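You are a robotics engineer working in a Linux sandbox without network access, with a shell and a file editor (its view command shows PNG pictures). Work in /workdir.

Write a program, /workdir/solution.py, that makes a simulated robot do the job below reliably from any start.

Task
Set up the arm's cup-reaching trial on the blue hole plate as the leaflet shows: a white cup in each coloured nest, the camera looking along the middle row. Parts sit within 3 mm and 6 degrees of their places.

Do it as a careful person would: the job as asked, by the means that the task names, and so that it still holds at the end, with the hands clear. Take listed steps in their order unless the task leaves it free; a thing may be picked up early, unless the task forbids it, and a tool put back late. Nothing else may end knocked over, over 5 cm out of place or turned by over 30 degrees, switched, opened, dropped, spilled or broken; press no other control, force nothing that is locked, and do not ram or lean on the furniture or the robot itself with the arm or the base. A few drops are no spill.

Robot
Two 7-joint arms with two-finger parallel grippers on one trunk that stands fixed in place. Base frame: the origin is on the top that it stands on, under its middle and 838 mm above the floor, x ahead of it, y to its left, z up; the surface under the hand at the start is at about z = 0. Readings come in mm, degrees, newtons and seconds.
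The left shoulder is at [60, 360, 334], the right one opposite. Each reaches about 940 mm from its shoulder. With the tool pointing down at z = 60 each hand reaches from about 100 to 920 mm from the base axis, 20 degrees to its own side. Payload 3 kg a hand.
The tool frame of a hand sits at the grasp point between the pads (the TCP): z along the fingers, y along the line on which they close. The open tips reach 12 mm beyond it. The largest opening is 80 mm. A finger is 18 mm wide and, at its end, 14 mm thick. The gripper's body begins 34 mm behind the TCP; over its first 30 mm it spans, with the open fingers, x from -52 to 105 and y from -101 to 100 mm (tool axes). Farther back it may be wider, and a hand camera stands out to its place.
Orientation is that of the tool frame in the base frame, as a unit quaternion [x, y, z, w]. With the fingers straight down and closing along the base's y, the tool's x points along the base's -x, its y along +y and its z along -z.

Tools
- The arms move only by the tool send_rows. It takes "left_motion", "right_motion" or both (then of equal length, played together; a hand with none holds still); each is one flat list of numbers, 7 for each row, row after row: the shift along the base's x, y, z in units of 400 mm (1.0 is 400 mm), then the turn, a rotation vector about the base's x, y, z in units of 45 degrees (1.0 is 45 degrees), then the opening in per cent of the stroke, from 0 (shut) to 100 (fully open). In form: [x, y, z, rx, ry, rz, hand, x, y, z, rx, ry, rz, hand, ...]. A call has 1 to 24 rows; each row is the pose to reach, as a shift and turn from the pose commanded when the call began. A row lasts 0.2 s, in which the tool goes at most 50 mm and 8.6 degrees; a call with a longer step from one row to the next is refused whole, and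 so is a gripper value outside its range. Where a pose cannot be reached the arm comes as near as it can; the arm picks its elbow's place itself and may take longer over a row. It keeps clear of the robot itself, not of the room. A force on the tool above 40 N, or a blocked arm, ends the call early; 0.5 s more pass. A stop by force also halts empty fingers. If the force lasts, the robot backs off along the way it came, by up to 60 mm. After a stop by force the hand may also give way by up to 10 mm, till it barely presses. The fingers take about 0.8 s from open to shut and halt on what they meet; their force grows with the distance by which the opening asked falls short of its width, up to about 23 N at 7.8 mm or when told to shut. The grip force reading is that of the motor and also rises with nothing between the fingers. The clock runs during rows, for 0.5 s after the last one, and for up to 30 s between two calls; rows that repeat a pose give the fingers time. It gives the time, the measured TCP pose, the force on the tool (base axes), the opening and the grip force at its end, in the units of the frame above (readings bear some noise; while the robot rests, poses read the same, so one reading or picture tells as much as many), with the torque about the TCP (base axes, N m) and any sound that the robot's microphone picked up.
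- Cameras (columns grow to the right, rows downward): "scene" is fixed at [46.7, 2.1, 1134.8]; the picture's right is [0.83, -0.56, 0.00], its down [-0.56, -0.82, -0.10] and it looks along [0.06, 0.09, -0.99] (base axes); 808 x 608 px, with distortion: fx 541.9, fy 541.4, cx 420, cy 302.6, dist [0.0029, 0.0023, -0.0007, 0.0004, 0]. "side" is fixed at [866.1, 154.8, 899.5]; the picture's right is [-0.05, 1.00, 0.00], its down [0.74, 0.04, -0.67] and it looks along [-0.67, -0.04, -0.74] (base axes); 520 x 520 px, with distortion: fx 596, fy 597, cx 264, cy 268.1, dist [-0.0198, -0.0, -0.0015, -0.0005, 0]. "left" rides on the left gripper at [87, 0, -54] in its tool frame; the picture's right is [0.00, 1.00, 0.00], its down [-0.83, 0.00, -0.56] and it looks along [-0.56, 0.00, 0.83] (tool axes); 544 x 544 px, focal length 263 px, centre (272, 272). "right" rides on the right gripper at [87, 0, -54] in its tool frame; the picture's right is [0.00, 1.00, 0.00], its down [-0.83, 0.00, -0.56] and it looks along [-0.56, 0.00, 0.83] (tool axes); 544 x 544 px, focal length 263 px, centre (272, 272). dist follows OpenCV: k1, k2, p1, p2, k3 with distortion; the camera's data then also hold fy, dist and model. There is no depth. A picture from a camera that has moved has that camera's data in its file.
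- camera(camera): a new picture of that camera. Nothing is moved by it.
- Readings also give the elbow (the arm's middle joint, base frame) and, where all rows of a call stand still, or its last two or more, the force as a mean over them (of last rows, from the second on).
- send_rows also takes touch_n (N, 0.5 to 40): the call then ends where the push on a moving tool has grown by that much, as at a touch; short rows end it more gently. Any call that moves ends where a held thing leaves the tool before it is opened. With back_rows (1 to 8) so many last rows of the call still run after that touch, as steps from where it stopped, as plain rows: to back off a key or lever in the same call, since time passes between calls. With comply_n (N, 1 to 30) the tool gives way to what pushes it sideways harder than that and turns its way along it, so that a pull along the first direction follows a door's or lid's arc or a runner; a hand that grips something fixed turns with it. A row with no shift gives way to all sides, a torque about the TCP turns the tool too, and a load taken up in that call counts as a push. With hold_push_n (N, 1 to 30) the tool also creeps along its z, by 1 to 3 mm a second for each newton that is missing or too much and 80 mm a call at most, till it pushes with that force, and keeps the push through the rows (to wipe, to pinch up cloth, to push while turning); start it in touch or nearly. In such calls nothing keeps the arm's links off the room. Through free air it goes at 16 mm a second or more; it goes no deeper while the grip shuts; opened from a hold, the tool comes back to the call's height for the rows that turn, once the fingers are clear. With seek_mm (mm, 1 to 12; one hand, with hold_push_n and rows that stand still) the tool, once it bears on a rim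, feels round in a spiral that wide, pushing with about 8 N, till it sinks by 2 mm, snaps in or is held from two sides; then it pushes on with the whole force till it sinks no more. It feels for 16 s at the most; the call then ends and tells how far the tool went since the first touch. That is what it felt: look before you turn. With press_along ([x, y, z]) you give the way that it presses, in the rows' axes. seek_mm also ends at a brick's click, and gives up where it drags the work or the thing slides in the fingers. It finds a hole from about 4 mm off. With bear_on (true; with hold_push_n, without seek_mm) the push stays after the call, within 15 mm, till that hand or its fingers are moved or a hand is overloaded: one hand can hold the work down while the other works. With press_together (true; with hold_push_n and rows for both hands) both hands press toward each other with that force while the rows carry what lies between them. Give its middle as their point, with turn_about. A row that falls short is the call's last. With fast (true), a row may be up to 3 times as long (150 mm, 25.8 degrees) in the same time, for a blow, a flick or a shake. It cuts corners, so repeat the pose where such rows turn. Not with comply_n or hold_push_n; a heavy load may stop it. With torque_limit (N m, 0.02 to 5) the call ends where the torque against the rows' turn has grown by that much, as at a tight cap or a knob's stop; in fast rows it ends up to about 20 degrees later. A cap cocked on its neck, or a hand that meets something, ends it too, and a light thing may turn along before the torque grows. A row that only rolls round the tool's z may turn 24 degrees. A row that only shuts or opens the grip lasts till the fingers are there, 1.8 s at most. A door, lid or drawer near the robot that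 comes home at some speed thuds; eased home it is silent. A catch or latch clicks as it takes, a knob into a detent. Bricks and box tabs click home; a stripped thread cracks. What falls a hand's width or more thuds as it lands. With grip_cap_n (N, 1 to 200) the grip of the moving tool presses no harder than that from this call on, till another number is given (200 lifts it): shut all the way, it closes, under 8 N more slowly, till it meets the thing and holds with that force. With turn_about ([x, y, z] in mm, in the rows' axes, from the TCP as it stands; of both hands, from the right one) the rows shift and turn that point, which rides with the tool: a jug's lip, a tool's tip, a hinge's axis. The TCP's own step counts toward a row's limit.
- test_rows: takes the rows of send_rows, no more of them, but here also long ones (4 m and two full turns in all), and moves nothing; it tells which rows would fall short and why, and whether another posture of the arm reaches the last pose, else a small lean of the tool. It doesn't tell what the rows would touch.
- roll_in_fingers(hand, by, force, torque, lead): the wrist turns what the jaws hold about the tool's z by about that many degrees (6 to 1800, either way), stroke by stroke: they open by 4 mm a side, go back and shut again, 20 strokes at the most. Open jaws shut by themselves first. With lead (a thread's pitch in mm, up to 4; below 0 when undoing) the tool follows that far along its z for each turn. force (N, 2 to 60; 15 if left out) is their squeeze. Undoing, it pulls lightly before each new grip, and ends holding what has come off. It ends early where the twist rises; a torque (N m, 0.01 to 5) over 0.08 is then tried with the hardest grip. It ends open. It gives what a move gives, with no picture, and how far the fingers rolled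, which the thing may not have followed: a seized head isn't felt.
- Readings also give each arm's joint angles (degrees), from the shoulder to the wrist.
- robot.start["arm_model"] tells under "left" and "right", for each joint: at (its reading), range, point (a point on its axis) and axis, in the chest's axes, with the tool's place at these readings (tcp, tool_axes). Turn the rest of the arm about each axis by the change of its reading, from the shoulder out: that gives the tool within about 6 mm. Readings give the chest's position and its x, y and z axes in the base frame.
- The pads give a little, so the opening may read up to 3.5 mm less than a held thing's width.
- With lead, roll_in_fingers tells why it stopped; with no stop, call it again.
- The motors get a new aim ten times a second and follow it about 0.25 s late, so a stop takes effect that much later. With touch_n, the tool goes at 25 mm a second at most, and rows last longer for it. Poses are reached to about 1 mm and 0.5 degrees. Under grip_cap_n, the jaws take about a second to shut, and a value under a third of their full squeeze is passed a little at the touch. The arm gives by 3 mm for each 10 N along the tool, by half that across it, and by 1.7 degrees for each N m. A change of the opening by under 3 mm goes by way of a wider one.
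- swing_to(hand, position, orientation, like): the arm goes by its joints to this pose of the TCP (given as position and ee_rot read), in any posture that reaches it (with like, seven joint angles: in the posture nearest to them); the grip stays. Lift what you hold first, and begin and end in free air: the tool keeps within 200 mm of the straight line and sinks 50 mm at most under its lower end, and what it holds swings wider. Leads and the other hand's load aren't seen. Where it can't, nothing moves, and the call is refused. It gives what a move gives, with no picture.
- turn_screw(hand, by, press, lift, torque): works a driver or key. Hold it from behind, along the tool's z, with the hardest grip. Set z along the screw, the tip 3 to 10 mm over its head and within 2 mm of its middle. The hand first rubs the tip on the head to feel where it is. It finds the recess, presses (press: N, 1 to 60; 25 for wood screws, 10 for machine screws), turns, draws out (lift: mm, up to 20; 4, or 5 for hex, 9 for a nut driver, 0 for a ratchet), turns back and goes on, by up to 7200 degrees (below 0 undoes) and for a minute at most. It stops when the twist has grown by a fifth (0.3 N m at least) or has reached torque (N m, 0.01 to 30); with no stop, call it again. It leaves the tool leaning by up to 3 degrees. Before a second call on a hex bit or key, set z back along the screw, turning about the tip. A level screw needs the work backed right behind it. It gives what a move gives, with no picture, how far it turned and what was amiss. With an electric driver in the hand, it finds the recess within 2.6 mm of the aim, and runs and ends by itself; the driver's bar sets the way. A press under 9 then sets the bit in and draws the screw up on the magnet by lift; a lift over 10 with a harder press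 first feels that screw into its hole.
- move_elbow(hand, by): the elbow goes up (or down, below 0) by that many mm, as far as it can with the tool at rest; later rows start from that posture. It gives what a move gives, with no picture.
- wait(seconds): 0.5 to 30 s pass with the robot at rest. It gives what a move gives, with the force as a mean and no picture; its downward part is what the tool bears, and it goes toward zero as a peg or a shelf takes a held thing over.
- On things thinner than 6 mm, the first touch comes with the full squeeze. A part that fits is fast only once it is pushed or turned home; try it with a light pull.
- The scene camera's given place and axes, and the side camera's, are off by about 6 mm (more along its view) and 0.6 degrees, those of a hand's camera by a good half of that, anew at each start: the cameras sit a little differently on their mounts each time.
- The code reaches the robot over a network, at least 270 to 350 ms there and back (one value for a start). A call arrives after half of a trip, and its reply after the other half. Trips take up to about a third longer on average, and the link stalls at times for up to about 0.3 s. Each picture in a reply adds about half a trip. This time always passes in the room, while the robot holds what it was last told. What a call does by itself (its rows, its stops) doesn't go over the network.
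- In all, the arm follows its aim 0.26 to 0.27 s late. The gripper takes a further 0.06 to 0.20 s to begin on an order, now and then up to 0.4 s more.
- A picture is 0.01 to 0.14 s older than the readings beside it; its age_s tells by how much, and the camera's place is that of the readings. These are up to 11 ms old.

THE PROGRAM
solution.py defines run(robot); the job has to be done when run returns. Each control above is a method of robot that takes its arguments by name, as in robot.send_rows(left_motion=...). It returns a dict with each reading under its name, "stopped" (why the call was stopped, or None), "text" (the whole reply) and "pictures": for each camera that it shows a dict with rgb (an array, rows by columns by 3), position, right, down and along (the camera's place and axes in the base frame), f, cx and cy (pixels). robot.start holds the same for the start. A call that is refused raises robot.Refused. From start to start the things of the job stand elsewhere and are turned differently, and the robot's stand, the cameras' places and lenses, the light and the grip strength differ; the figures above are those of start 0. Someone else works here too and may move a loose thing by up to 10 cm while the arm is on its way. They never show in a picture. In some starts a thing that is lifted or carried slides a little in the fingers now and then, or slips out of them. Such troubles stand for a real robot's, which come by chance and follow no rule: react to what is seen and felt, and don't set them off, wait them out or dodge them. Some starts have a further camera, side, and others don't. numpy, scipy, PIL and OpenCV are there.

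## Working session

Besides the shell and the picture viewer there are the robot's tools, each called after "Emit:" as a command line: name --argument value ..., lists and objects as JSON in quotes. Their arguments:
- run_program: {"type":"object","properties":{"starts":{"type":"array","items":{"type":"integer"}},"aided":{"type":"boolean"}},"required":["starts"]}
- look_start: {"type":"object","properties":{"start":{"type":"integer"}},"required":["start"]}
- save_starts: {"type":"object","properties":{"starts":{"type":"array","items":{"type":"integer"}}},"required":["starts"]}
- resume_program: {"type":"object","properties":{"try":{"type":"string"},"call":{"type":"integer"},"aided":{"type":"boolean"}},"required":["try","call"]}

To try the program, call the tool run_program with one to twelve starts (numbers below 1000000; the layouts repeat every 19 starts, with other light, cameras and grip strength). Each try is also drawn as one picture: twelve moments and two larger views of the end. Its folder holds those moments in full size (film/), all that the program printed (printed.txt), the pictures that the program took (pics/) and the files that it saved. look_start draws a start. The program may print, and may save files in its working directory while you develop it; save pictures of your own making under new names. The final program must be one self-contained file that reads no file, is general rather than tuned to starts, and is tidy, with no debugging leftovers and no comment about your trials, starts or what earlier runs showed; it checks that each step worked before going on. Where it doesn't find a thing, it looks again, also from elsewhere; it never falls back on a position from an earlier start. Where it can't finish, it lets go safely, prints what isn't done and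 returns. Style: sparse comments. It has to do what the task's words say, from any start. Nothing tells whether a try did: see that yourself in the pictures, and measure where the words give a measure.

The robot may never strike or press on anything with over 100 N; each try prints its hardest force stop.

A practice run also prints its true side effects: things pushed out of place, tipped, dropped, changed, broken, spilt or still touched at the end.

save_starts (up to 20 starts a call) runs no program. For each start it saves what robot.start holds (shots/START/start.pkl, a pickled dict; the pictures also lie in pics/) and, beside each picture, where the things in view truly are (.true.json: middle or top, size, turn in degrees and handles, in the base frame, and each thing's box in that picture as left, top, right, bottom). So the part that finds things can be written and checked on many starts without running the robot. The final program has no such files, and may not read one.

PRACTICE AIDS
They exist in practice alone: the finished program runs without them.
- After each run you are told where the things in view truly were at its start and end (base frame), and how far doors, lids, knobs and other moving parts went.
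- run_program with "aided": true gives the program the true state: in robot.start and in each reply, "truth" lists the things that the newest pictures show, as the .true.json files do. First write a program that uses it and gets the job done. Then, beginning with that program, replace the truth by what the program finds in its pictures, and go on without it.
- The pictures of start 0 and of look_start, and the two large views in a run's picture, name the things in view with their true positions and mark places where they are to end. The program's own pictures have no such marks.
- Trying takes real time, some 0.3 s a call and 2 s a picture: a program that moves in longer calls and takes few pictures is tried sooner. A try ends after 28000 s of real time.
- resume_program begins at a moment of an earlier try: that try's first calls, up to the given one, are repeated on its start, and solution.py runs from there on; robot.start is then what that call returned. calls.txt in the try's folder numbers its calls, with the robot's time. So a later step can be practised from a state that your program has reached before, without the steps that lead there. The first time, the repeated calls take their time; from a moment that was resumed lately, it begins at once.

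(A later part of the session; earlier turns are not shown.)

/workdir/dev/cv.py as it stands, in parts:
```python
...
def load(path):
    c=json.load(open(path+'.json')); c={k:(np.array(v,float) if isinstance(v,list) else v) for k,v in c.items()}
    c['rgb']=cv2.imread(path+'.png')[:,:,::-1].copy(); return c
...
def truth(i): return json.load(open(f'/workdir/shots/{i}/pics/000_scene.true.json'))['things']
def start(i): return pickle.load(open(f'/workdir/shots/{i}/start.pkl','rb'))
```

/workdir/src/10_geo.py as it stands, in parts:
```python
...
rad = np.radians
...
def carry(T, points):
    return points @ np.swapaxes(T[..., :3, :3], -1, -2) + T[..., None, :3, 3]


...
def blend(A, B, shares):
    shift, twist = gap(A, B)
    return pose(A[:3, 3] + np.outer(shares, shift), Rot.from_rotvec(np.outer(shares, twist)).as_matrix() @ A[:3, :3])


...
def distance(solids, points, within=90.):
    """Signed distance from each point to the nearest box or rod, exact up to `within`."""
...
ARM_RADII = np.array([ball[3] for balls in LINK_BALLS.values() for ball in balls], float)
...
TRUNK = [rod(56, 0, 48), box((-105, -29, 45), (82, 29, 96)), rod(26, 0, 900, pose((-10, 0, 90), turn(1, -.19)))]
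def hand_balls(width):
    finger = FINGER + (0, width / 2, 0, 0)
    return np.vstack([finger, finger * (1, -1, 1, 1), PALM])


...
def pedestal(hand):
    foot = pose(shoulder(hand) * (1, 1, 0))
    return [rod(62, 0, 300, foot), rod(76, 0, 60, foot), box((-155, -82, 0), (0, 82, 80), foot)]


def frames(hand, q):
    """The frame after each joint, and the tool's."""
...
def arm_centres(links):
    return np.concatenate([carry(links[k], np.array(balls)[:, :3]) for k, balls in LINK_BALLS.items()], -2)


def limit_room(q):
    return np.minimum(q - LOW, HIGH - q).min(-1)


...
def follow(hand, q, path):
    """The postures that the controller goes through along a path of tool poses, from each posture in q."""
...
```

```bash
cd /workdir; cat dev/cv.py dev/mont.py dev/ortho.py dev/cal0.py dev/exlib.py dev/ex.py
```

```text
import numpy as np, cv2, json, pickle
def load(path):
    c=json.load(open(path+'.json')); c={k:(np.array(v,float) if isinstance(v,list) else v) for k,v in c.items()}
    c['rgb']=cv2.imread(path+'.png')[:,:,::-1].copy(); return c
def proj(c,P):
    P=np.asarray(P,float)-c['position']; z=P@c['along']; x=P@c['right']/z; y=P@c['down']/z
    if 'dist' in c:
        k1,k2,p1,p2,k3=c['dist']; r=x*x+y*y; s=1+r*(k1+r*(k2+r*k3))
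        x,y=x*s+2*p1*x*y+p2*(r+2*x*x), y*s+p1*(r+2*y*y)+2*p2*x*y
    return np.stack([c['cx']+c['f']*x,c['cy']+c.get('fy',c['f'])*y],-1)
def ray(c,uv):
    uv=np.asarray(uv,float); x=(uv[...,0]-c['cx'])/c['f']; y=(uv[...,1]-c['cy'])/c.get('fy',c['f'])
    return x[...,None]*c['right']+y[...,None]*c['down']+c['along']
def onz(c,uv,z):
    d=ray(c,uv); return c['position']+d*((z-c['position'][2])/d[...,2])[...,None]
def warp(c,P):
    uv=proj(c,P).astype(np.float32); return cv2.remap(c['rgb'],uv[...,0],uv[...,1],cv2.INTER_CUBIC)
def truth(i): return json.load(open(f'/workdir/shots/{i}/pics/000_scene.true.json'))['things']
def start(i): return pickle.load(open(f'/workdir/shots/{i}/start.pkl','rb'))
import cv2,numpy as np,sys
def mont(files,cols,size,out):
    ims=[]
    for f in files:
        im=cv2.imread(f) if isinstance(f,str) else f
        s=min(size[0]/im.shape[1],size[1]/im.shape[0])
        im=cv2.resize(im,None,fx=s,fy=s,interpolation=cv2.INTER_AREA if s<1 else cv2.INTER_CUBIC)
        c=np.zeros((size[1],size[0],3),np.uint8); c[:im.shape[0],:im.shape[1]]=im[:size[1],:size[0]]
        if isinstance(f,str): cv2.putText(c,f[-32:],(3,14),0,.5,(0,255,255),1)
        ims.append(c)
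    while len(ims)%cols: ims.append(np.zeros_like(ims[0]))
    cv2.imwrite(out,np.vstack([np.hstack(ims[i:i+cols]) for i in range(0,len(ims),cols)]))
if __name__=='__main__':
    mont(sys.argv[5:],int(sys.argv[2]),(int(sys.argv[3]),int(sys.argv[4])),sys.argv[1])
from cv import *
def ortho(c,o,u,v,ur,vr,s=4,grid=10,gamma=1):
    o,u,v=map(lambda a:np.array(a,float),(o,u,v))
    U,V=np.meshgrid(np.arange(ur[0],ur[1],1/s),np.arange(vr[1],vr[0],-1/s))
    im=warp(c,o+U[...,None]*u+V[...,None]*v)[:,:,::-1].copy()
    im=(255*(im/255.)**gamma).astype(np.uint8)
    ov=im.copy()
    for a in range(int(np.ceil(ur[0]/grid))*grid,int(ur[1]),grid):
        x=int((a-ur[0])*s); cv2.line(ov,(x,0),(x,im.shape[0]),(0,255,0),1); cv2.putText(im,str(a),(x+1,10),0,.33,(0,0,255),1);cv2.putText(ov,str(a),(x+1,10),0,.33,(0,0,255),1)
    for a in range(int(np.ceil(vr[0]/grid))*grid,int(vr[1]),grid):
        y=int((vr[1]-a)*s); cv2.line(ov,(0,y),(im.shape[1],y),(0,255,0),1); cv2.putText(im,str(a),(1,y-1),0,.33,(0,0,255),1);cv2.putText(ov,str(a),(1,y-1),0,.33,(0,0,255),1)
    return cv2.addWeighted(im,.75,ov,.25,0)
import sys; sys.path.insert(0,'dev')
from cv import *
from scipy.optimize import least_squares
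from scipy.spatial.transform import Rotation as Rot
def holes(c,P0,z):
    out=[]
    for k,p in enumerate(P0):
        U,V=np.meshgrid(np.arange(-16,16.01,.25),np.arange(-16,16.01,.25))
        P=np.stack([p[0]+U,p[1]+V,U*0+z],-1); uv=proj(c,P)
        if uv.min()<1 or uv.max()>542: continue
        g=warp(c,P).astype(float); b=g[...,2]
        bl=(g[...,2]>g[...,0]*1.3)&(b>.8*np.median(b))
        if bl.mean()<.6: continue
        m=(b<.62*np.median(b)).astype(np.uint8)
        n,l,st,ce=cv2.connectedComponentsWithStats(m)
        if n<2: continue
        j=1+np.argmax(st[1:,4]); a=st[j,4]/16
        if not 100<a<180: continue
        q=np.array([p[0]-16+ce[j,0]/4,p[1]-16+ce[j,1]/4,z]); out.append((k,proj(c,q),2*np.sqrt(a/np.pi)))
    return out
G=np.array([[i-1,2-j] for i in range(3) for j in range(5)],float)
for hand,fs in (('right',['003_start0/pics/013']+['004_start0/pics/'+n for n in('019','022','025','028','030')]),('left',['004_start0/pics/'+n for n in('008','010','013','036','038','041','045')])):
    cs=[load('runs/'+f+'_'+hand) for f in fs]
    obs=[holes(c,G*55+[310,60],20) for c in cs]
    print([len(o) for o in obs],np.mean([h[2] for o in obs for h in o]))
    def res(x):
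        r=[]
        for c,o in zip(cs,obs):
            if not o: continue
            M=np.stack([c['right'],c['down'],c['along']],1); M2=M@Rot.from_rotvec(x[3:6]).as_matrix()
            d=dict(c,position=c['position']+M@x[:3],right=M2[:,0],down=M2[:,1],along=M2[:,2]); d['cx']=c['cx']+x[11];d['cy']=c['cy']+x[11]; d['f']=c['f']*(1+x[12])
            P=Rot.from_euler('z',x[9]).apply(np.c_[G[[h[0] for h in o]]*x[10],np.zeros(len(o))])+x[6:9]
            r.append((proj(d,P)-[h[1] for h in o]).ravel())
        return np.concatenate(r+[[x[11]+.5,x[12]*100]])
    s=least_squares(res,[0]*6+[310,60,20,0,55,0,0],loss='soft_l1',f_scale=.3)
    print(hand,s.x[:3].round(2),np.degrees(s.x[3:6]).round(2),s.x[6:].round(3),np.abs(s.fun).mean())
import time, pickle
import numpy as np
from scipy.spatial.transform import Rotation as Rot
D = Rot.from_quat([0, 1, 0, 0])
def ori(yaw=0, pitch=0, roll=0):
    return Rot.from_euler('z', yaw, degrees=True)*Rot.from_euler('y', -pitch, degrees=True)*Rot.from_euler('x', roll, degrees=True)*D
class H:
    def __init__(s, robot):
        s.rb = robot; s.r = robot.start; s.cmd = {}; s.g = {}
        for h in ('left', 'right'):
            s.cmd[h] = s.pose(h); s.g[h] = 100 if s.r[h+'_width'] > 78 else 0
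    def pose(s, h):
        return np.array(s.r[h+'_position'], float), Rot.from_quat(s.r[h+'_ee_rot'])
    def show(s, h, tag=''):
        r = s.r
        extra = {k: v for k, v in r.items() if not k.startswith(('left_', 'right_', 'chest', 'right joints', 'left joints')) and k not in ('text', 'pictures', 'truth', 'stopped', 'time')}
        print(tag, h, 't', r['time'], r['stopped'], r[h+'_position'], np.round((s.pose(h)[1]*s.cmd[h][1].inv()).as_rotvec(degrees=True), 1), 'F', r.get(h+'_mean force', r[h+'_contact_force']), 'T', r[h+'_ft_torque'], 'w', r[h+'_width'], r[h+'_grip_force'], extra or '')
    def go(s, h, p=None, R=None, g=None, v=35, **kw):
        p0, R0 = s.cmd[h]
        p = p0 if p is None else np.array(p, float); R = R0 if R is None else R
        if g is not None: s.g[h] = g
        d = p - p0; rv = (R*R0.inv()).as_rotvec(degrees=True)
        n = int(max(1, np.ceil(1.5*np.linalg.norm(d)/v), np.ceil(1.5*np.linalg.norm(rv)/8)))
        if n > 24:
            s.go(h, p0+d/2, Rot.from_rotvec(rv/2, degrees=True)*R0, v=v, **kw)
            return s.go(h, p, R, v=v, **kw)
        rows = []
        for i in range(1, n+1):
            t = i/n; t = t*t*(3-2*t)
            rows += list(d*t/400) + list(rv*t/45) + [s.g[h]]
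        s.r = s.rb.send_rows(**{h+'_motion': [float(x) for x in rows]}, **kw)
        s.cmd[h] = (p, R)
        s.show(h, 'go %s' % p.round(1))
        if s.r['stopped'] or np.linalg.norm(s.pose(h)[0]-p) > 5: s.cmd[h] = s.pose(h)
        return s.r
    def rows(s, h, n=1, **kw):
        s.r = s.rb.send_rows(**{h+'_motion': [0, 0, 0, 0, 0, 0, s.g[h]]*n}, **kw); s.show(h, 'rows %s' % kw); s.cmd[h] = s.pose(h); return s.r
    def wait(s, h, t=.5):
        s.r = s.rb.wait(seconds=t); s.show(h, 'wait')
    def snap(s, c):
        r = s.rb.camera(camera=c); return r
    def look(s, h, target, dist, yaw, pitch=0, off=(0, 0)):
        R = ori(yaw, pitch); a = R.apply([-.562, 0, .827]); 
        a = a + off[0]*R.apply([0, 1, 0]) + off[1]*R.apply([-.827, 0, -.562]); a /= np.linalg.norm(a)
        p = np.array(target) - a*dist - R.apply([87, 0, -54])
        s.go(h, p, R); return s.snap(h)
    def thing(s, name, k=0):
        return [t for t in s.r['truth'] if t['name'] == name][k]
def run(robot):
    s = H(robot); log = []; s.show = lambda *a: None
    np.set_printoptions(suppress=True, precision=1, linewidth=170)
    rng = np.random.default_rng(0)
    s.go('right', [600, -75, 400]); s.go('right', [400, -200, 350], ori(0))
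    h = 'right'; noise = []
    for rep in range(3):
      for step, n, still in ((60, 3, 0), (2, 1, 0), (.7, 1, 0), (60, 8, 3), (2, 4, 0), (20, 10, 0), (5, 2, 2), (20, 4, 0), (.1, 6, 0)):
        d = np.array([0, 0, step*(1 if s.cmd[h][0][2] < 350 else -1)])
        rows = []
        for i in list(range(1, n+1))+[n]*still: rows += list(d*i/n/400)+[0, 0, 0, 100]
        s.r = robot.send_rows(right_motion=[float(x) for x in rows]); s.cmd[h] = (s.cmd[h][0]+d, s.cmd[h][1])
        noise.append(((step, n, still), np.array(s.r['right_position'])-s.cmd[h][0]))
    for k in range(9): print(noise[k][0], noise[k][1], noise[k+9][1], noise[k+18][1])
    def swing(h, T):
        Q = postures(h, T); q = Q[np.argmin(np.abs(Q[:, [0, 2, 4]]).sum(1)-3*limit_room(Q))]
        s.r = robot.swing_to(hand=h, position=T[:3, 3].tolist(), orientation=Rot.from_matrix(T[:3, :3]).as_quat().tolist(), like=np.degrees(q).tolist())
    for h, T0 in (('right', pose((400, -150, 260), pointing_down(0))), ('right', pose((250, -50, 260), pointing_down(1.57))), ('right', pose((440, -360, 200), pointing_down(0, -.5))), ('left', pose((200, 50, 260), pointing_down(-1.57)))):
        if h == 'left': swing('right', pose((450, -400, 400), pointing_down(0)))
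        swing(h, T0)
        for k in range(36):
            if k % 3 == 0: p = np.array([rng.uniform(-40, 100), rng.uniform(-100, 100), rng.uniform(20, 100)]); R = pointing_down(rng.uniform(-3, 3), rng.uniform(-.3, .3))
            else:
                a = rng.uniform(-.3, 1.6)*-SIDE[h]; p = shoulder(h)*(1, 1, 0)+np.array([np.cos(a), np.sin(a), 0])*rng.uniform(80, 200)+[0, 0, rng.uniform(20, 80)]
                t = rng.uniform(0, .9); R = turn(2, a)@turn(1, t)@pointing_down(rng.uniform(-3, 3))
            d, rv = gap(T0, pose(p, R)); rows = []
            for i in range(1, 25): rows += list(d*i/24/400)+list(np.degrees(rv)*i/24/45)+[100]
            r = robot.test_rows(**{h+'_motion': [float(x) for x in rows]})
            log.append((h, s.r[h+'_joint angles'], T0, pose(p, R), r['text']))
    pickle.dump(log, open('log.pkl', 'wb'))
```

View /workdir/start0/pics/000_scene.png

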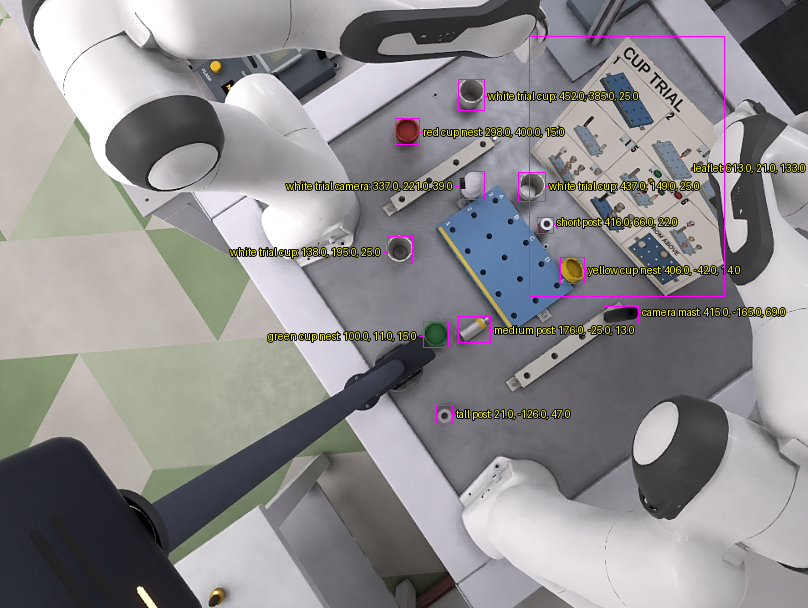

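```bash
cd /workdir; ls runs/007_start0 pics runs/004_start0/pics | head -120; cat > dev/selfcol.py <<'E'
import sys,pickle,re; sys.path.insert(0,'src')
exec(open('src/10_geo.py').read())
L=pickle.load(open('runs/007_start0/log.pkl','rb'))
for l in L[:6]: print(l[4][:700]); print('--')
E
python dev/selfcol.py
```

```text
pics:

runs/004_start0/pics:
000_left.json
000_left.png
000_right.json
000_right.png
000_scene.json
000_scene.png
000_side.json
000_side.png
008_left.json
008_left.png
010_left.json
010_left.png
013_left.json
013_left.png
019_right.json
019_right.png
022_right.json
022_right.png
025_right.json
025_right.png
028_right.json
028_right.png
030_right.json
030_right.png
036_left.json
036_left.png
038_left.json
038_left.png
041_left.json
041_left.png
045_left.json
045_left.png
048_left.json
048_left.png
052_left.json
052_left.png

runs/007_start0:
calls.txt
film
film.png
log.pkl
pics
printed.txt
solution.py
right hand would fall short: row 16, 17, 18, 19, 20, 21, 22, 23, 24 (row 16: joint 7 at its end (1 is at the shoulder); short by 13.0 mm and 5.0 degrees; no clear posture reaches the last pose from here)
--
right hand would fall short: row 19, 20, 21, 22, 23, 24 (row 19: joint 2, 4, 7 at its end (1 is at the shoulder); short by 4.0 mm and 1.0 degrees; another posture of the arm reaches the last pose)
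--
right hand would fall short: row 12, 13, 14, 15, 16, 17, 18, 19, 20, 21, 22, 23, 24 (row 12: joint 2, 4 at its end (1 is at the shoulder); short by 18.0 mm and 6.0 degrees; no clear posture reaches the last pose from here)
--
right hand would fall short: row 18, 19, 20, 21, 22, 23, 24 (row 18: the arm would meet the robot's body; short by 17.0 mm and 2.0 degrees; no clear posture reaches the last pose from here; it does with the tool turned by [-11.0, 28.0, 1.0] degrees about the base axes)
--
right hand would fall short: row 15, 16, 17, 18, 19, 20, 21, 22, 23, 24 (row 15: the arm would meet the robot's body; short by 5.0 mm and 1.0 degrees; no clear posture reaches the last pose from here)
--
every row is in reach
--
```

```bash
cd /workdir; cat > dev/selfcol.py <<'E'
import sys,pickle,re; sys.path.insert(0,'src')
exec(open('src/10_geo.py').read())
np.set_printoptions(suppress=True,precision=0,linewidth=200)
L=pickle.load(open('runs/007_start0/log.pkl','rb'))
def clear(h,q):
    F=frames(h,q); c=arm_centres(F); hb=hand_balls(80); hc=carry(F[7],hb[:,:3])
    body=TRUNK+pedestal(h)
    dh=(distance(TRUNK,hc,300)-hb[:,3]).min(-1); dp=(distance(pedestal(h),hc,300)-hb[:,3]).min(-1)
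    da=(distance(TRUNK,c[...,5:,:],300)-ARM_RADII[5:]).min(-1); dap=(distance(pedestal(h),c[...,12:,:],300)-ARM_RADII[12:]).min(-1)
    up=c[...,:7,:]
    du=(np.linalg.norm(hc[...,:,None,:]-up[...,None,:,:],axis=-1)-hb[:,3,None]-ARM_RADII[:7]).min((-1,-2))
    dw=(np.linalg.norm(c[...,16:,None,:]-up[...,None,:,:],axis=-1)-ARM_RADII[16:,None]-ARM_RADII[:7]).min((-1,-2))
    hf=(np.linalg.norm(hc[...,:-4,None,:]-c[...,None,12:17,:],axis=-1)-hb[:-4,3,None]-ARM_RADII[12:17]).min((-1,-2))
    return np.stack([dh,dp,da,dap,du,dw,hf],-1)
ok=[]
for h,q,T0,T1,txt in L:
    path=blend(T0,T1,np.arange(1,25)/24); Q=follow(h,rad(np.array([q])),path)[0]
    m=re.search(r'\(row (\d+): ([^;]*);',txt)
    n=int(m.group(1))-1 if m else 24
    C=clear(h,Q); lim=np.degrees(limit_room(Q))
    if n>0: ok.append(np.r_[C[:n].min(0),lim[:n].min()])
    if m: print(h,n,m.group(2)[:32].ljust(33),'before',C[n-1],lim[n-1].round(),'at',C[n],lim[n].round(), np.degrees(Q[n]) if 'body' in m.group(2) else '')
ok=np.array(ok); print(np.sort(ok,0)[:12])
E
python dev/selfcol.py | awk '/body/ || /^ *\[/ {print}' | head -90;  python dev/selfcol.py | grep -v body | head -30
```

```text
[[-26.   6. -56.  30.  59. -15.  57. -57.]
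 [-23.  14. -24.  39.  66.  16.  57. -57.]
 [-22.  28. -23.  49.  69.  17.  57. -57.]
 [-21.  29. -22.  54.  70.  18.  57. -57.]
 [-19.  32. -19.  57.  70.  18.  57. -57.]
 [-18.  34.  -7.  60.  71.  21.  57. -57.]
 [-17.  34.  -4.  61.  71.  24.  57. -57.]
 [-17.  40.  -3.  62.  72.  24.  57. -57.]
 [-17.  40.  -2.  62.  72.  25.  57. -57.]
 [-16.  41.  -2.  62.  74.  27.  57. -57.]
 [-13.  42.   3.  63.  75.  27.  57. -57.]
 [-12.  42.   3.  64.  75.  27.  87. -43.]]
right 15 joint 7 at its end (1 is at the   before [ 61. 192.  85. 138. 190.  97. 114.] -34.0 at [ 44. 191.  73. 136. 189.  94. 118.] -42.0 
right 18 joint 2, 4, 7 at its end (1 is a  before [ 85.  93.  91.  74. 114.  27. 111.] -34.0 at [ 80.  86.  86.  73. 116.  25. 115.] -40.0 
right 11 joint 2, 4 at its end (1 is at t  before [200.  89. 218.  77. 100.  50. 112.] -8.0 at [198.  83. 214.  61.  96.  34. 110.] -10.0 
right 17 the arm would meet the robot's b  before [ 12. 224.  11. 168. 194. 123. 109.] -3.0 at [  4. 233.   6. 172. 204. 126. 109.] -13.0 [ 40.  -1.  46. 161.   6.  18. 132.]
right 14 the arm would meet the robot's b  before [253.  50. 240.  85.  83.  68. 123.] -5.0 at [252.  40. 240.  75.  80.  60. 124.] -6.0 [ 25. -31. -18. 180.   1.  48.  -6.]
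right 20 the arm would meet the robot's b  before [-19. 136.  72. 112. 202.  85. 121.] 5.0 at [-22. 136.  68. 106. 212.  85. 120.] 6.0 [ 63.   6.  15. 168. -20.   5.  30.]
right 15 joint 2, 4 at its end (1 is at t  before [184.  79. 206.  73. 111.  55. 113.] -6.0 at [176.  69. 201.  62. 108.  46. 113.] -8.0 
right 17 the arm would meet the robot's b  before [ 60. 194.  78. 146. 187. 100. 113.] -34.0 at [ 44. 193.  67. 144. 188.  98. 117.] -41.0 [ 30. -13.  44. 167.  22.  34. 160.]
right 11 joint 2, 4 at its end (1 is at t  before [208. 102. 204.  89. 114.  62. 113.] -5.0 at [196.  91. 198.  74. 107.  49. 113.] -8.0 
right 14 the arm would meet the robot's b  before [252.  87. 232.  85. 103.  61. 107.] -5.0 at [254.  80. 229.  74.  97.  52. 106.] -7.0 [ 11. -32.  15. 181.  11.  40. 111.]
right 20 the arm would meet the robot's b  before [-17. 123.  37. 106. 182.  93. 118.] 2.0 at [-21. 120.  33. 110. 187.  97. 119.] 3.0 [ 68.   4.  25. 171.  28.   9.  41.]
right 14 joint 2, 4 at its end (1 is at t  before [162.  70. 181.  80.  92.  47. 117.] -6.0 at [153.  59. 175.  69.  83.  38. 115.] -8.0 
right 21 the arm would meet the robot's b  before [ 11. 217.  12. 165. 222. 141. 109.] 11.0 at [  2. 216.   5. 171. 227. 145. 109.] 13.0 [ 77.  -2.  14. 161.  -2.  21. -48.]
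right 15 joint 2, 4 at its end (1 is at t  before [178. 108. 195.  72. 125.  57. 108.] -7.0 at [180. 100. 191.  61. 118.  47. 108.] -8.0 
right 22 the arm would meet the robot's b  before [-23. 249.  18. 235. 300. 239. 124.] 28.0 at [-20. 254.   8. 239. 307. 247. 126.] 30.0 [  64.   26.   27.  144.   68.   -2. -101.]
right 11 joint 2, 4 at its end (1 is at t  before [146.  90. 129.  78.  81.  21. 104.] -6.0 at [138.  86. 119.  74.  82.  19. 104.] -15.0 
right 20 the arm would meet the robot's b  before [162.  47. 215. 109. 110.  90. 120.] 2.0 at [159.  36. 213. 103. 108.  87. 119.] 1.0 [ 25.  -7.  12. 173.  -0.  56.  75.]
right 15 the arm would meet the robot's b  before [ 67. 207.  70. 159. 188. 109. 110.] -30.0 at [ 51. 207.  56. 159. 190. 107. 114.] -37.0 [ 33. -21.  44. 166.  28.  39. 156.]
right 11 joint 2, 4 at its end (1 is at t  before [205.  92. 226.  78. 106.  54. 114.] -7.0 at [202.  86. 223.  62. 103.  38. 112.] -10.0 
right 21 the arm would meet the robot's b  before [  9. 172.   5. 149. 184. 121. 118.] 8.0 at [  2. 174.  -3. 154. 188. 125. 119.] 9.0 [ 65.  -6.  30. 165.  26.  24.  51.]
right 17 joint 4 at its end (1 is at the   before [220.  93. 240.  61. 130.  57. 124.] -7.0 at [219.  84. 240.  53. 126.  51. 125.] -8.0 
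right 22 the arm would meet the robot's b  before [146.  40. 172.  68. 109.  53. 123.] -5.0 at [143.  30. 168.  62. 107.  50. 125.] -6.0 [ 33. -12.  16. 180.   5.  39.  67.]
right 19 the arm would meet the robot's b  before [  0. 232.  13. 182. 245. 149. 112.] 16.0 at [ -7. 240.   3. 187. 250. 153. 111.] 17.0 [ 68.   3.  18. 157. -12.  23. -34.]
right 15 joint 2, 4 at its end (1 is at t  before [194.  88. 208.  72. 118.  55. 115.] -7.0 at [186.  78. 204.  61. 115.  45. 115.] -9.0 
right 10 joint 2, 4 at its end (1 is at t  before [182.  97. 167.  87.  90.  43. 107.] -6.0 at [175.  89. 158.  75.  83.  33. 105.] -8.0 
right 17 the arm would meet the robot's b  before [-13. 162.  38. 119. 185. 101. 118.] 3.0 at [-18. 159.  31. 123. 194. 104. 118.] 4.0 [ 65.  -3.  25. 170.  18.  18.  34.]
right 22 the arm would meet the robot's b  before [241.  47. 240. 134. 131. 130. 109.] 7.0 at [240.  37. 231. 129. 131. 128. 112.] 7.0 [ 45.   8. -20. 167.   6.  54. -95.]
right 22 the arm would meet the robot's b  before [ -5. 139.  27. 105. 192.  96. 112.] 1.0 at [-14. 148.  10. 111. 197. 100. 112.] 2.0 [ 86.  -6.  13. 172.   6.  13. -32.]
right 23 joint 4 at its end (1 is at the   before [254.  69. 235.  39. 111.  31. 137.] -8.0 at [254. 181. 240.  80. 159. 187.  57.] -57.0 
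right 18 joint 4 at its end (1 is at the   before [ -7. 129.  84.  94. 182.  60. 124.] 0.0 at [254. 181. 240.  80. 159. 187.  57.] -57.0 
```

View /workdir/runs/004_start0/pics/019_right.png

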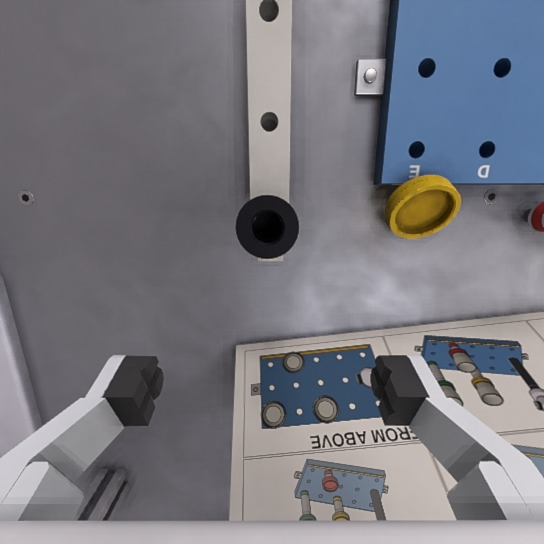

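```bash
cd /workdir; cat >> dev/selfcol.py <<'E'
print('BODY')
for h,q,T0,T1,txt in L:
    path=blend(T0,T1,np.arange(1,25)/24); Q=follow(h,rad(np.array([q])),path)[0]
    m=re.search(r'\(row (\d+): ([^;]*);',txt)
    if not m or 'body' not in m.group(2): continue
    n=int(m.group(1))-1
    lim=np.degrees(limit_room(Q))
    if lim[:n+1].min()>0:
        C=clear(h,Q); F=frames(h,Q[n]); hb=hand_balls(80); hc=carry(F[7],hb[:,:3])
        dt=distance(TRUNK,hc,300)-hb[:,3]; dp=distance(pedestal(h),hc,300)-hb[:,3]
        k=np.argmin(dt) if dt.min()<dp.min()-30 else np.argmin(dp)
        print('X',h,C[n-1],C[n],'ball',hb[k],'at',hc[k], 'palm only',dt[48:].min().round(),dp[48:].min().round())
E
python dev/selfcol.py | grep '^X'
```

```text
X right [-19. 136.  72. 112. 202.  85. 121.] [-22. 136.  68. 106. 212.  85. 120.] ball [ -4.  59. -21.   7.] at [ 47. -11.  81.] palm only -8.0 136.0
X right [ 11. 217.  12. 165. 222. 141. 109.] [  2. 216.   5. 171. 227. 145. 109.] ball [  0.  51. -78.  27.] at [ 18. -29. 191.] palm only 2.0 216.0
X right [-23. 249.  18. 235. 300. 239. 124.] [-20. 254.   8. 239. 307. 247. 126.] ball [  9.  88. -46.  12.] at [38. 21. 74.] palm only -20.0 254.0
X right [162.  47. 215. 109. 110.  90. 120.] [159.  36. 213. 103. 108.  87. 119.] ball [  6. -52.   9.   3.] at [ 148. -311.  120.] palm only 159.0 37.0
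X right [  9. 172.   5. 149. 184. 121. 118.] [  2. 174.  -3. 154. 188. 125. 119.] ball [-6. 52.  9.  3.] at [ 28.  25. 101.] palm only 6.0 174.0
X right [  0. 232.  13. 182. 245. 149. 112.] [ -7. 240.   3. 187. 250. 153. 111.] ball [-6. 52.  9.  3.] at [40. -2. 92.] palm only -3.0 240.0
X right [-13. 162.  38. 119. 185. 101. 118.] [-18. 159.  31. 123. 194. 104. 118.] ball [-6. 52.  2.  3.] at [ 43. -14.  81.] palm only -8.0 159.0
X right [241.  47. 240. 134. 131. 130. 109.] [240.  37. 231. 129. 131. 128. 112.] ball [ 6. 43.  9.  3.] at [ 159. -319.   84.] palm only 240.0 46.0
X right [ 10. 158.  29. 162. 179. 138. 126.] [ -3. 159.  22. 162. 181. 138. 128.] ball [ -9.  88. -46.  12.] at [ 10.  -7. 168.] palm only -3.0 159.0
X right [ -9. 177.  24. 163. 206. 141. 124.] [-18. 179.  19. 164. 211. 141. 123.] ball [-6. 43.  9.  3.] at [61.  8. 81.] palm only 0.0 179.0
X right [ -1. 246.   3. 193. 224. 137. 120.] [-21. 246.  -2. 193. 221. 135. 125.] ball [ 95.   0. -68.  23.] at [ -5. -10. 206.] palm only -21.0 246.0
X right [ -6. 216.  11. 161. 301. 158. 120.] [-17. 221.   3. 165. 315. 169. 121.] ball [ 95.   0. -68.  23.] at [  8. -35.  98.] palm only -17.0 221.0
X right [-17. 221.  28. 160. 321. 171. 120.] [-22. 225.  19. 164. 323. 178. 120.] ball [ 95.   0. -68.  23.] at [ 28. -30.  80.] palm only -22.0 225.0
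X right [-12. 170.   9. 154. 207. 135. 116.] [-20. 163.   2. 155. 208. 136. 117.] ball [-6. 43.  9.  3.] at [50. -2. 79.] palm only 20.0 163.0
X right [-17. 175.  44. 152. 240. 130. 125.] [-20. 174.  44. 150. 248. 132. 123.] ball [  4.  55. -13.   6.] at [59. 15. 75.] palm only 0.0 174.0
X right [ 21. 216.  -3. 202. 240. 198. 135.] [ 11. 220. -15. 206. 249. 204. 138.] ball [ 0. 43.  9.  3.] at [ 82. -28. 110.] palm only 23.0 220.0
X right [  2. 151.  -7. 132. 128.  73. 117.] [-10. 153. -22. 136. 130.  75. 113.] ball [   0.    0. -142.   46.] at [  8. -39. 252.] palm only -10.0 153.0
X right [-16. 204. -19. 176. 169. 109. 117.] [-28. 214. -41. 188. 183. 120. 114.] ball [  6. -52.  -4.   3.] at [39. -3. 70.] palm only -13.0 214.0
X right [219.  41. 240.  90. 108.  28. 108.] [214.  31. 240.  78. 107.  18. 110.] ball [ 6. 52.  9.  3.] at [ 142. -289.   66.] palm only 214.0 53.0
X right [189.  46. 170. 117.  90.  56.  99.] [174.  39. 152. 110.  87.  50. 100.] ball [ 6. 52.  9.  3.] at [ 125. -279.  103.] palm only 174.0 47.0
X right [ -7. 175. -22. 189. 158. 120. 120.] [-12. 189. -43. 200. 173. 132. 121.] ball [-6. 43.  9.  3.] at [48.  5. 87.] palm only 6.0 189.0
X right [-22. 158. -24. 188. 185. 132. 112.] [-27. 167. -46. 200. 201. 148. 112.] ball [  4.  55. -13.   6.] at [46.  8. 73.] palm only -6.0 167.0
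X left [ -7. 213.  74. 182. 201. 149. 119.] [ -9. 212.  68. 187. 203. 154. 124.] ball [ 95.   0. -68.  23.] at [ 10. -20. 168.] palm only -9.0 212.0
X left [  6. 173.  85. 160. 187. 152. 124.] [ -1. 176.  77. 160. 192. 153. 123.] ball [  9. -88. -46.  12.] at [  9. -13. 178.] palm only -1.0 176.0
X left [ -4. 179.  39. 158. 229. 165. 119.] [-14. 177.  31. 162. 234. 171. 119.] ball [ -9. -15. -46.  12.] at [62. 23. 94.] palm only -14.0 177.0
X left [ -6. 158.   5. 119. 138.  84. 122.] [-10. 162.  -6. 121. 142.  83. 127.] ball [ 50.   0. -88.  10.] at [-34.  25. 204.] palm only -10.0 162.0
X left [  2. 136.  48.  67. 201.  57. 120.] [ -6. 133.  41.  64. 206.  61. 125.] ball [-6. 43.  9.  3.] at [79. 17. 67.] palm only 6.0 133.0
X left [  4. 107.  14. 107. 186. 106. 129.] [ -5. 102.   6. 110. 191. 112. 127.] ball [-41.   6. -56.  13.] at [ 16.  35. 102.] palm only -5.0 102.0
X left [  4. 133.  80. 114. 173. 111. 126.] [ -3. 133.  73. 112. 177. 111. 124.] ball [ -9. -88. -46.  12.] at [ 10.  16. 146.] palm only -3.0 133.0
X left [ -2. 160.   3. 126. 145.  83. 116.] [ -9. 156.  -9. 130. 143.  83. 121.] ball [   0.    0. -142.   46.] at [ 14.  35. 243.] palm only -9.0 156.0
X left [  7. 219.  44. 185. 236. 164. 111.] [ -1. 221.  36. 188. 243. 169. 110.] ball [-41.  -6. -56.  13.] at [ 11. -10. 175.] palm only -1.0 221.0
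```

```bash
cd /workdir
python - <<'E'
import sys; sys.path.insert(0,'dev')
from cv import *
for i in range(19):
    t=truth(i); s=start(i)
    print(i,[ (k['name'][:7],[int(v) for v in k.get('middle',k.get('top'))],k.get('size'),k.get('turn')) for k in t if 'leaf' in k['name']], s['left_position'],s['right_position'],s['left_width'],s['right_width'])
print(truth(0)[:3]); print(start(0)['pictures']['scene'].keys(), start(0)['pictures']['left'].keys())
E
cat runs/006_start0/printed.txt | cut -c1-260 | head -70
```

```text
go [600. -75. 400.] 1.9 None [600.6, -75.5, 401.8] [21.5, 9.0, 6.8, 96.7, -1.1, 74.3, 28.5] []
go [ 400. -100.  350.] 4.6 None [400.9, -100.0, 350.8] [25.4, -21.9, 11.0, 138.4, 4.6, 63.1, 33.6] []
swing [ 400. -100.  300.] [-37.9 -51.6  66.  139.7  48.   74.5   0. ] 7.4 None [399.9, -99.6, 299.6] [-35.8, -48.2, 65.1, 140.1, 45.5, 72.1, 1.8] []
     {'stopped': None, 'time': 7.4, 'pictures': {}}
wait 10.3 None [399.9, -99.6, 299.8] [-35.7, -48.2, 65.1, 140.1, 45.5, 72.0, 1.8] []
rows {} 13.1 None [399.9, -99.6, 299.8] [-35.7, -48.2, 65.1, 140.1, 45.5, 72.0, 1.8] []
go [ 400. -100.  250.] 14.6 None [399.8, -100.0, 250.7] [-38.0, -46.3, 71.9, 143.4, 49.5, 65.2, 0.5] []
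go [ 400. -100.  300.] 16.0 None [401.4, -99.8, 300.6] [-36.0, -48.1, 65.1, 139.9, 45.4, 72.0, 1.8] []
go [ 400. -100.  250.] 17.5 None [399.6, -99.8, 249.6] [-38.0, -46.3, 72.1, 143.5, 49.6, 65.0, 0.5] []
go [ 400. -100.  300.] 19.0 None [399.2, -98.7, 300.9] [-35.6, -48.3, 65.0, 140.0, 45.5, 72.2, 1.9] []
go [300. -50. 300.] 20.8 None [300.4, -51.3, 300.3] [-18.6, -57.9, 61.6, 145.5, 49.8, 77.8, 11.9] []
go [300. -50. 300.] 24.1 None [299.5, -49.8, 301.0] [-10.2, -47.5, 57.0, 146.5, 41.0, 69.8, -40.5] []
swing [ 400. -100.  300.] [109.7 -47.  -64.6 140.2 -44.3  71.1  72. ] 28.6 None [400.5, -99.9, 300.0] [106.3, -42.3, -62.7, 140.7, -40.2, 67.9, 68.8] []
     {'stopped': None, 'time': 28.6, 'pictures': {}}
go [ 400. -100.  250.] 30.0 None [397.7, -99.5, 248.8] [108.9, -39.2, -69.5, 144.6, -43.2, 59.8, 69.9] []
go [ 400. -100.  300.] 31.4 None [399.1, -100.7, 299.8] [105.9, -42.4, -62.4, 141.0, -40.2, 67.8, 68.9] []
go [ 400. -100.  250.] 34.3 None [399.9, -99.5, 250.0] [108.8, -38.9, -69.5, 144.3, -42.8, 59.7, 69.5] []
go [ 400. -100.  300.] 35.7 None [399.0, -101.3, 299.6] [105.8, -42.6, -62.4, 141.1, -40.2, 67.8, 68.9] []
go [300. 100. 300.] 38.5 None [299.0, 100.8, 300.9] [144.5, -16.4, -78.6, 126.2, -18.9, 58.6, 76.6] []
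go [ 400. -200.  300.] 42.2 None [400.1, -199.2, 299.8] [90.3, -55.1, -58.0, 148.3, -46.0, 74.9, 62.8] []
go [300. 100. 300.] 45.9 None [299.6, 100.2, 300.5] [144.4, -16.3, -78.6, 126.3, -18.8, 58.5, 76.4] []
go [ 400. -200.  300.] 49.6 None [399.6, -200.7, 300.7] [90.0, -55.4, -57.8, 148.4, -46.0, 75.2, 62.7] []
swing [ 300. -100.  250.] [  42.8  -28.     4.8  159.8    3.    48.2 -195. ] 56.6 None [300.4, -99.8, 250.0] [43.3, -28.0, 4.2, 159.7, 2.7, 48.1, -194.6] []
     {'stopped': None, 'time': 56.6, 'pictures': {}}
swing [ 300. -100.  250.] [ 33.1 -28.8  15.1 159.7   9.6  48.7 -80. ] 60.4 None [299.9, -100.0, 249.9] [33.6, -28.7, 14.6, 159.6, 9.3, 48.8, -79.7] []
     {'stopped': None, 'time': 60.4, 'pictures': {}}
go [ 300. -100.  200.] 61.9 None [300.2, -100.3, 201.3] [33.3, -21.7, 15.5, 162.6, 9.2, 38.9, -79.4] []
swing [ 479.6 -512.7  398.3] [-20. -20.   0. 130.   0.  70.   0.] 64.9 None [479.3, -513.1, 398.3] [-18.9, -19.9, -0.9, 129.9, -0.4, 70.2, 0.4] []
     {'stopped': None, 'time': 64.9, 'pictures': {}}
go [450. 330. 300.] 66.1 None [449.0, 328.6, 301.0] [2.6, -25.6, 2.0, 149.6, 1.0, 56.0, 3.8] []
go [337. 221. 200.] 68.6 None [336.9, 220.6, 199.4] [14.9, -30.8, 14.5, 170.1, 11.3, 40.4, 18.8] []
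{'name': 'white trial camera', 'centre': [337.0, 221.0, 39.0], 'size': [46.0, 52.0, 77.0], 'yaw': -121.0, 'tilt': 0, 'foot_top_z': [0.0, 77.0]}
go [337. 221. 150.] 70.7 None [336.7, 220.9, 149.5] [19.7, -19.7, 8.8, 172.0, 6.6, 27.8, -8.8] []
go [337. 221.  56.] 73.1 None [337.1, 222.7, 55.4] [17.7, 5.8, 6.3, 170.3, -7.6, 4.2, 0.8] []
go [337. 221.  56.] 75.2 None [337.0, 223.0, 55.7] [17.5, 5.7, 6.5, 170.4, -7.5, 4.1, 0.6] []
wait 76.5 None [337.0, 223.1, 55.7] [17.5, 5.7, 6.5, 170.4, -7.5, 4.1, 0.6] []
40.4
go [337. 221. 200.] 79.2 None [335.7, 221.4, 199.4] [18.1, -30.6, 10.6, 170.3, 8.5, 40.4, -10.1] []
go [450. 150. 300.] 81.6 None [451.5, 148.9, 299.9] [9.7, -16.2, 18.0, 140.4, 5.9, 55.3, 23.3] []
swing [450.  30. 295.] [-55.   39.1  98.5 143.3  34.6   8.9 -90. ] 86.0 None [450.1, 30.1, 295.4] [-54.9, 40.3, 98.1, 143.8, 30.7, 8.1, -87.3] []
     {'stopped': None, 'time': 86.0, 'pictures': {}}
go [450. 150. 300.] 89.3 None [450.3, 150.0, 300.1] [15.4, -16.0, 12.5, 140.7, 4.1, 55.2, -20.1] []
go [450. 150. 300.] 92.6 None [449.8, 150.2, 299.9] [21.0, -15.9, 7.2, 140.9, 2.1, 55.1, -63.5] []
go [450. 150. 300.] 95.8 None [449.3, 150.6, 300.4] [26.4, -16.0, 1.8, 141.1, 0.6, 54.9, -107.1] []Traceback (most recent call last):
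  File "<stdin>", line 5, in <module>
TypeError: 'NoneType' object is not iterable
```

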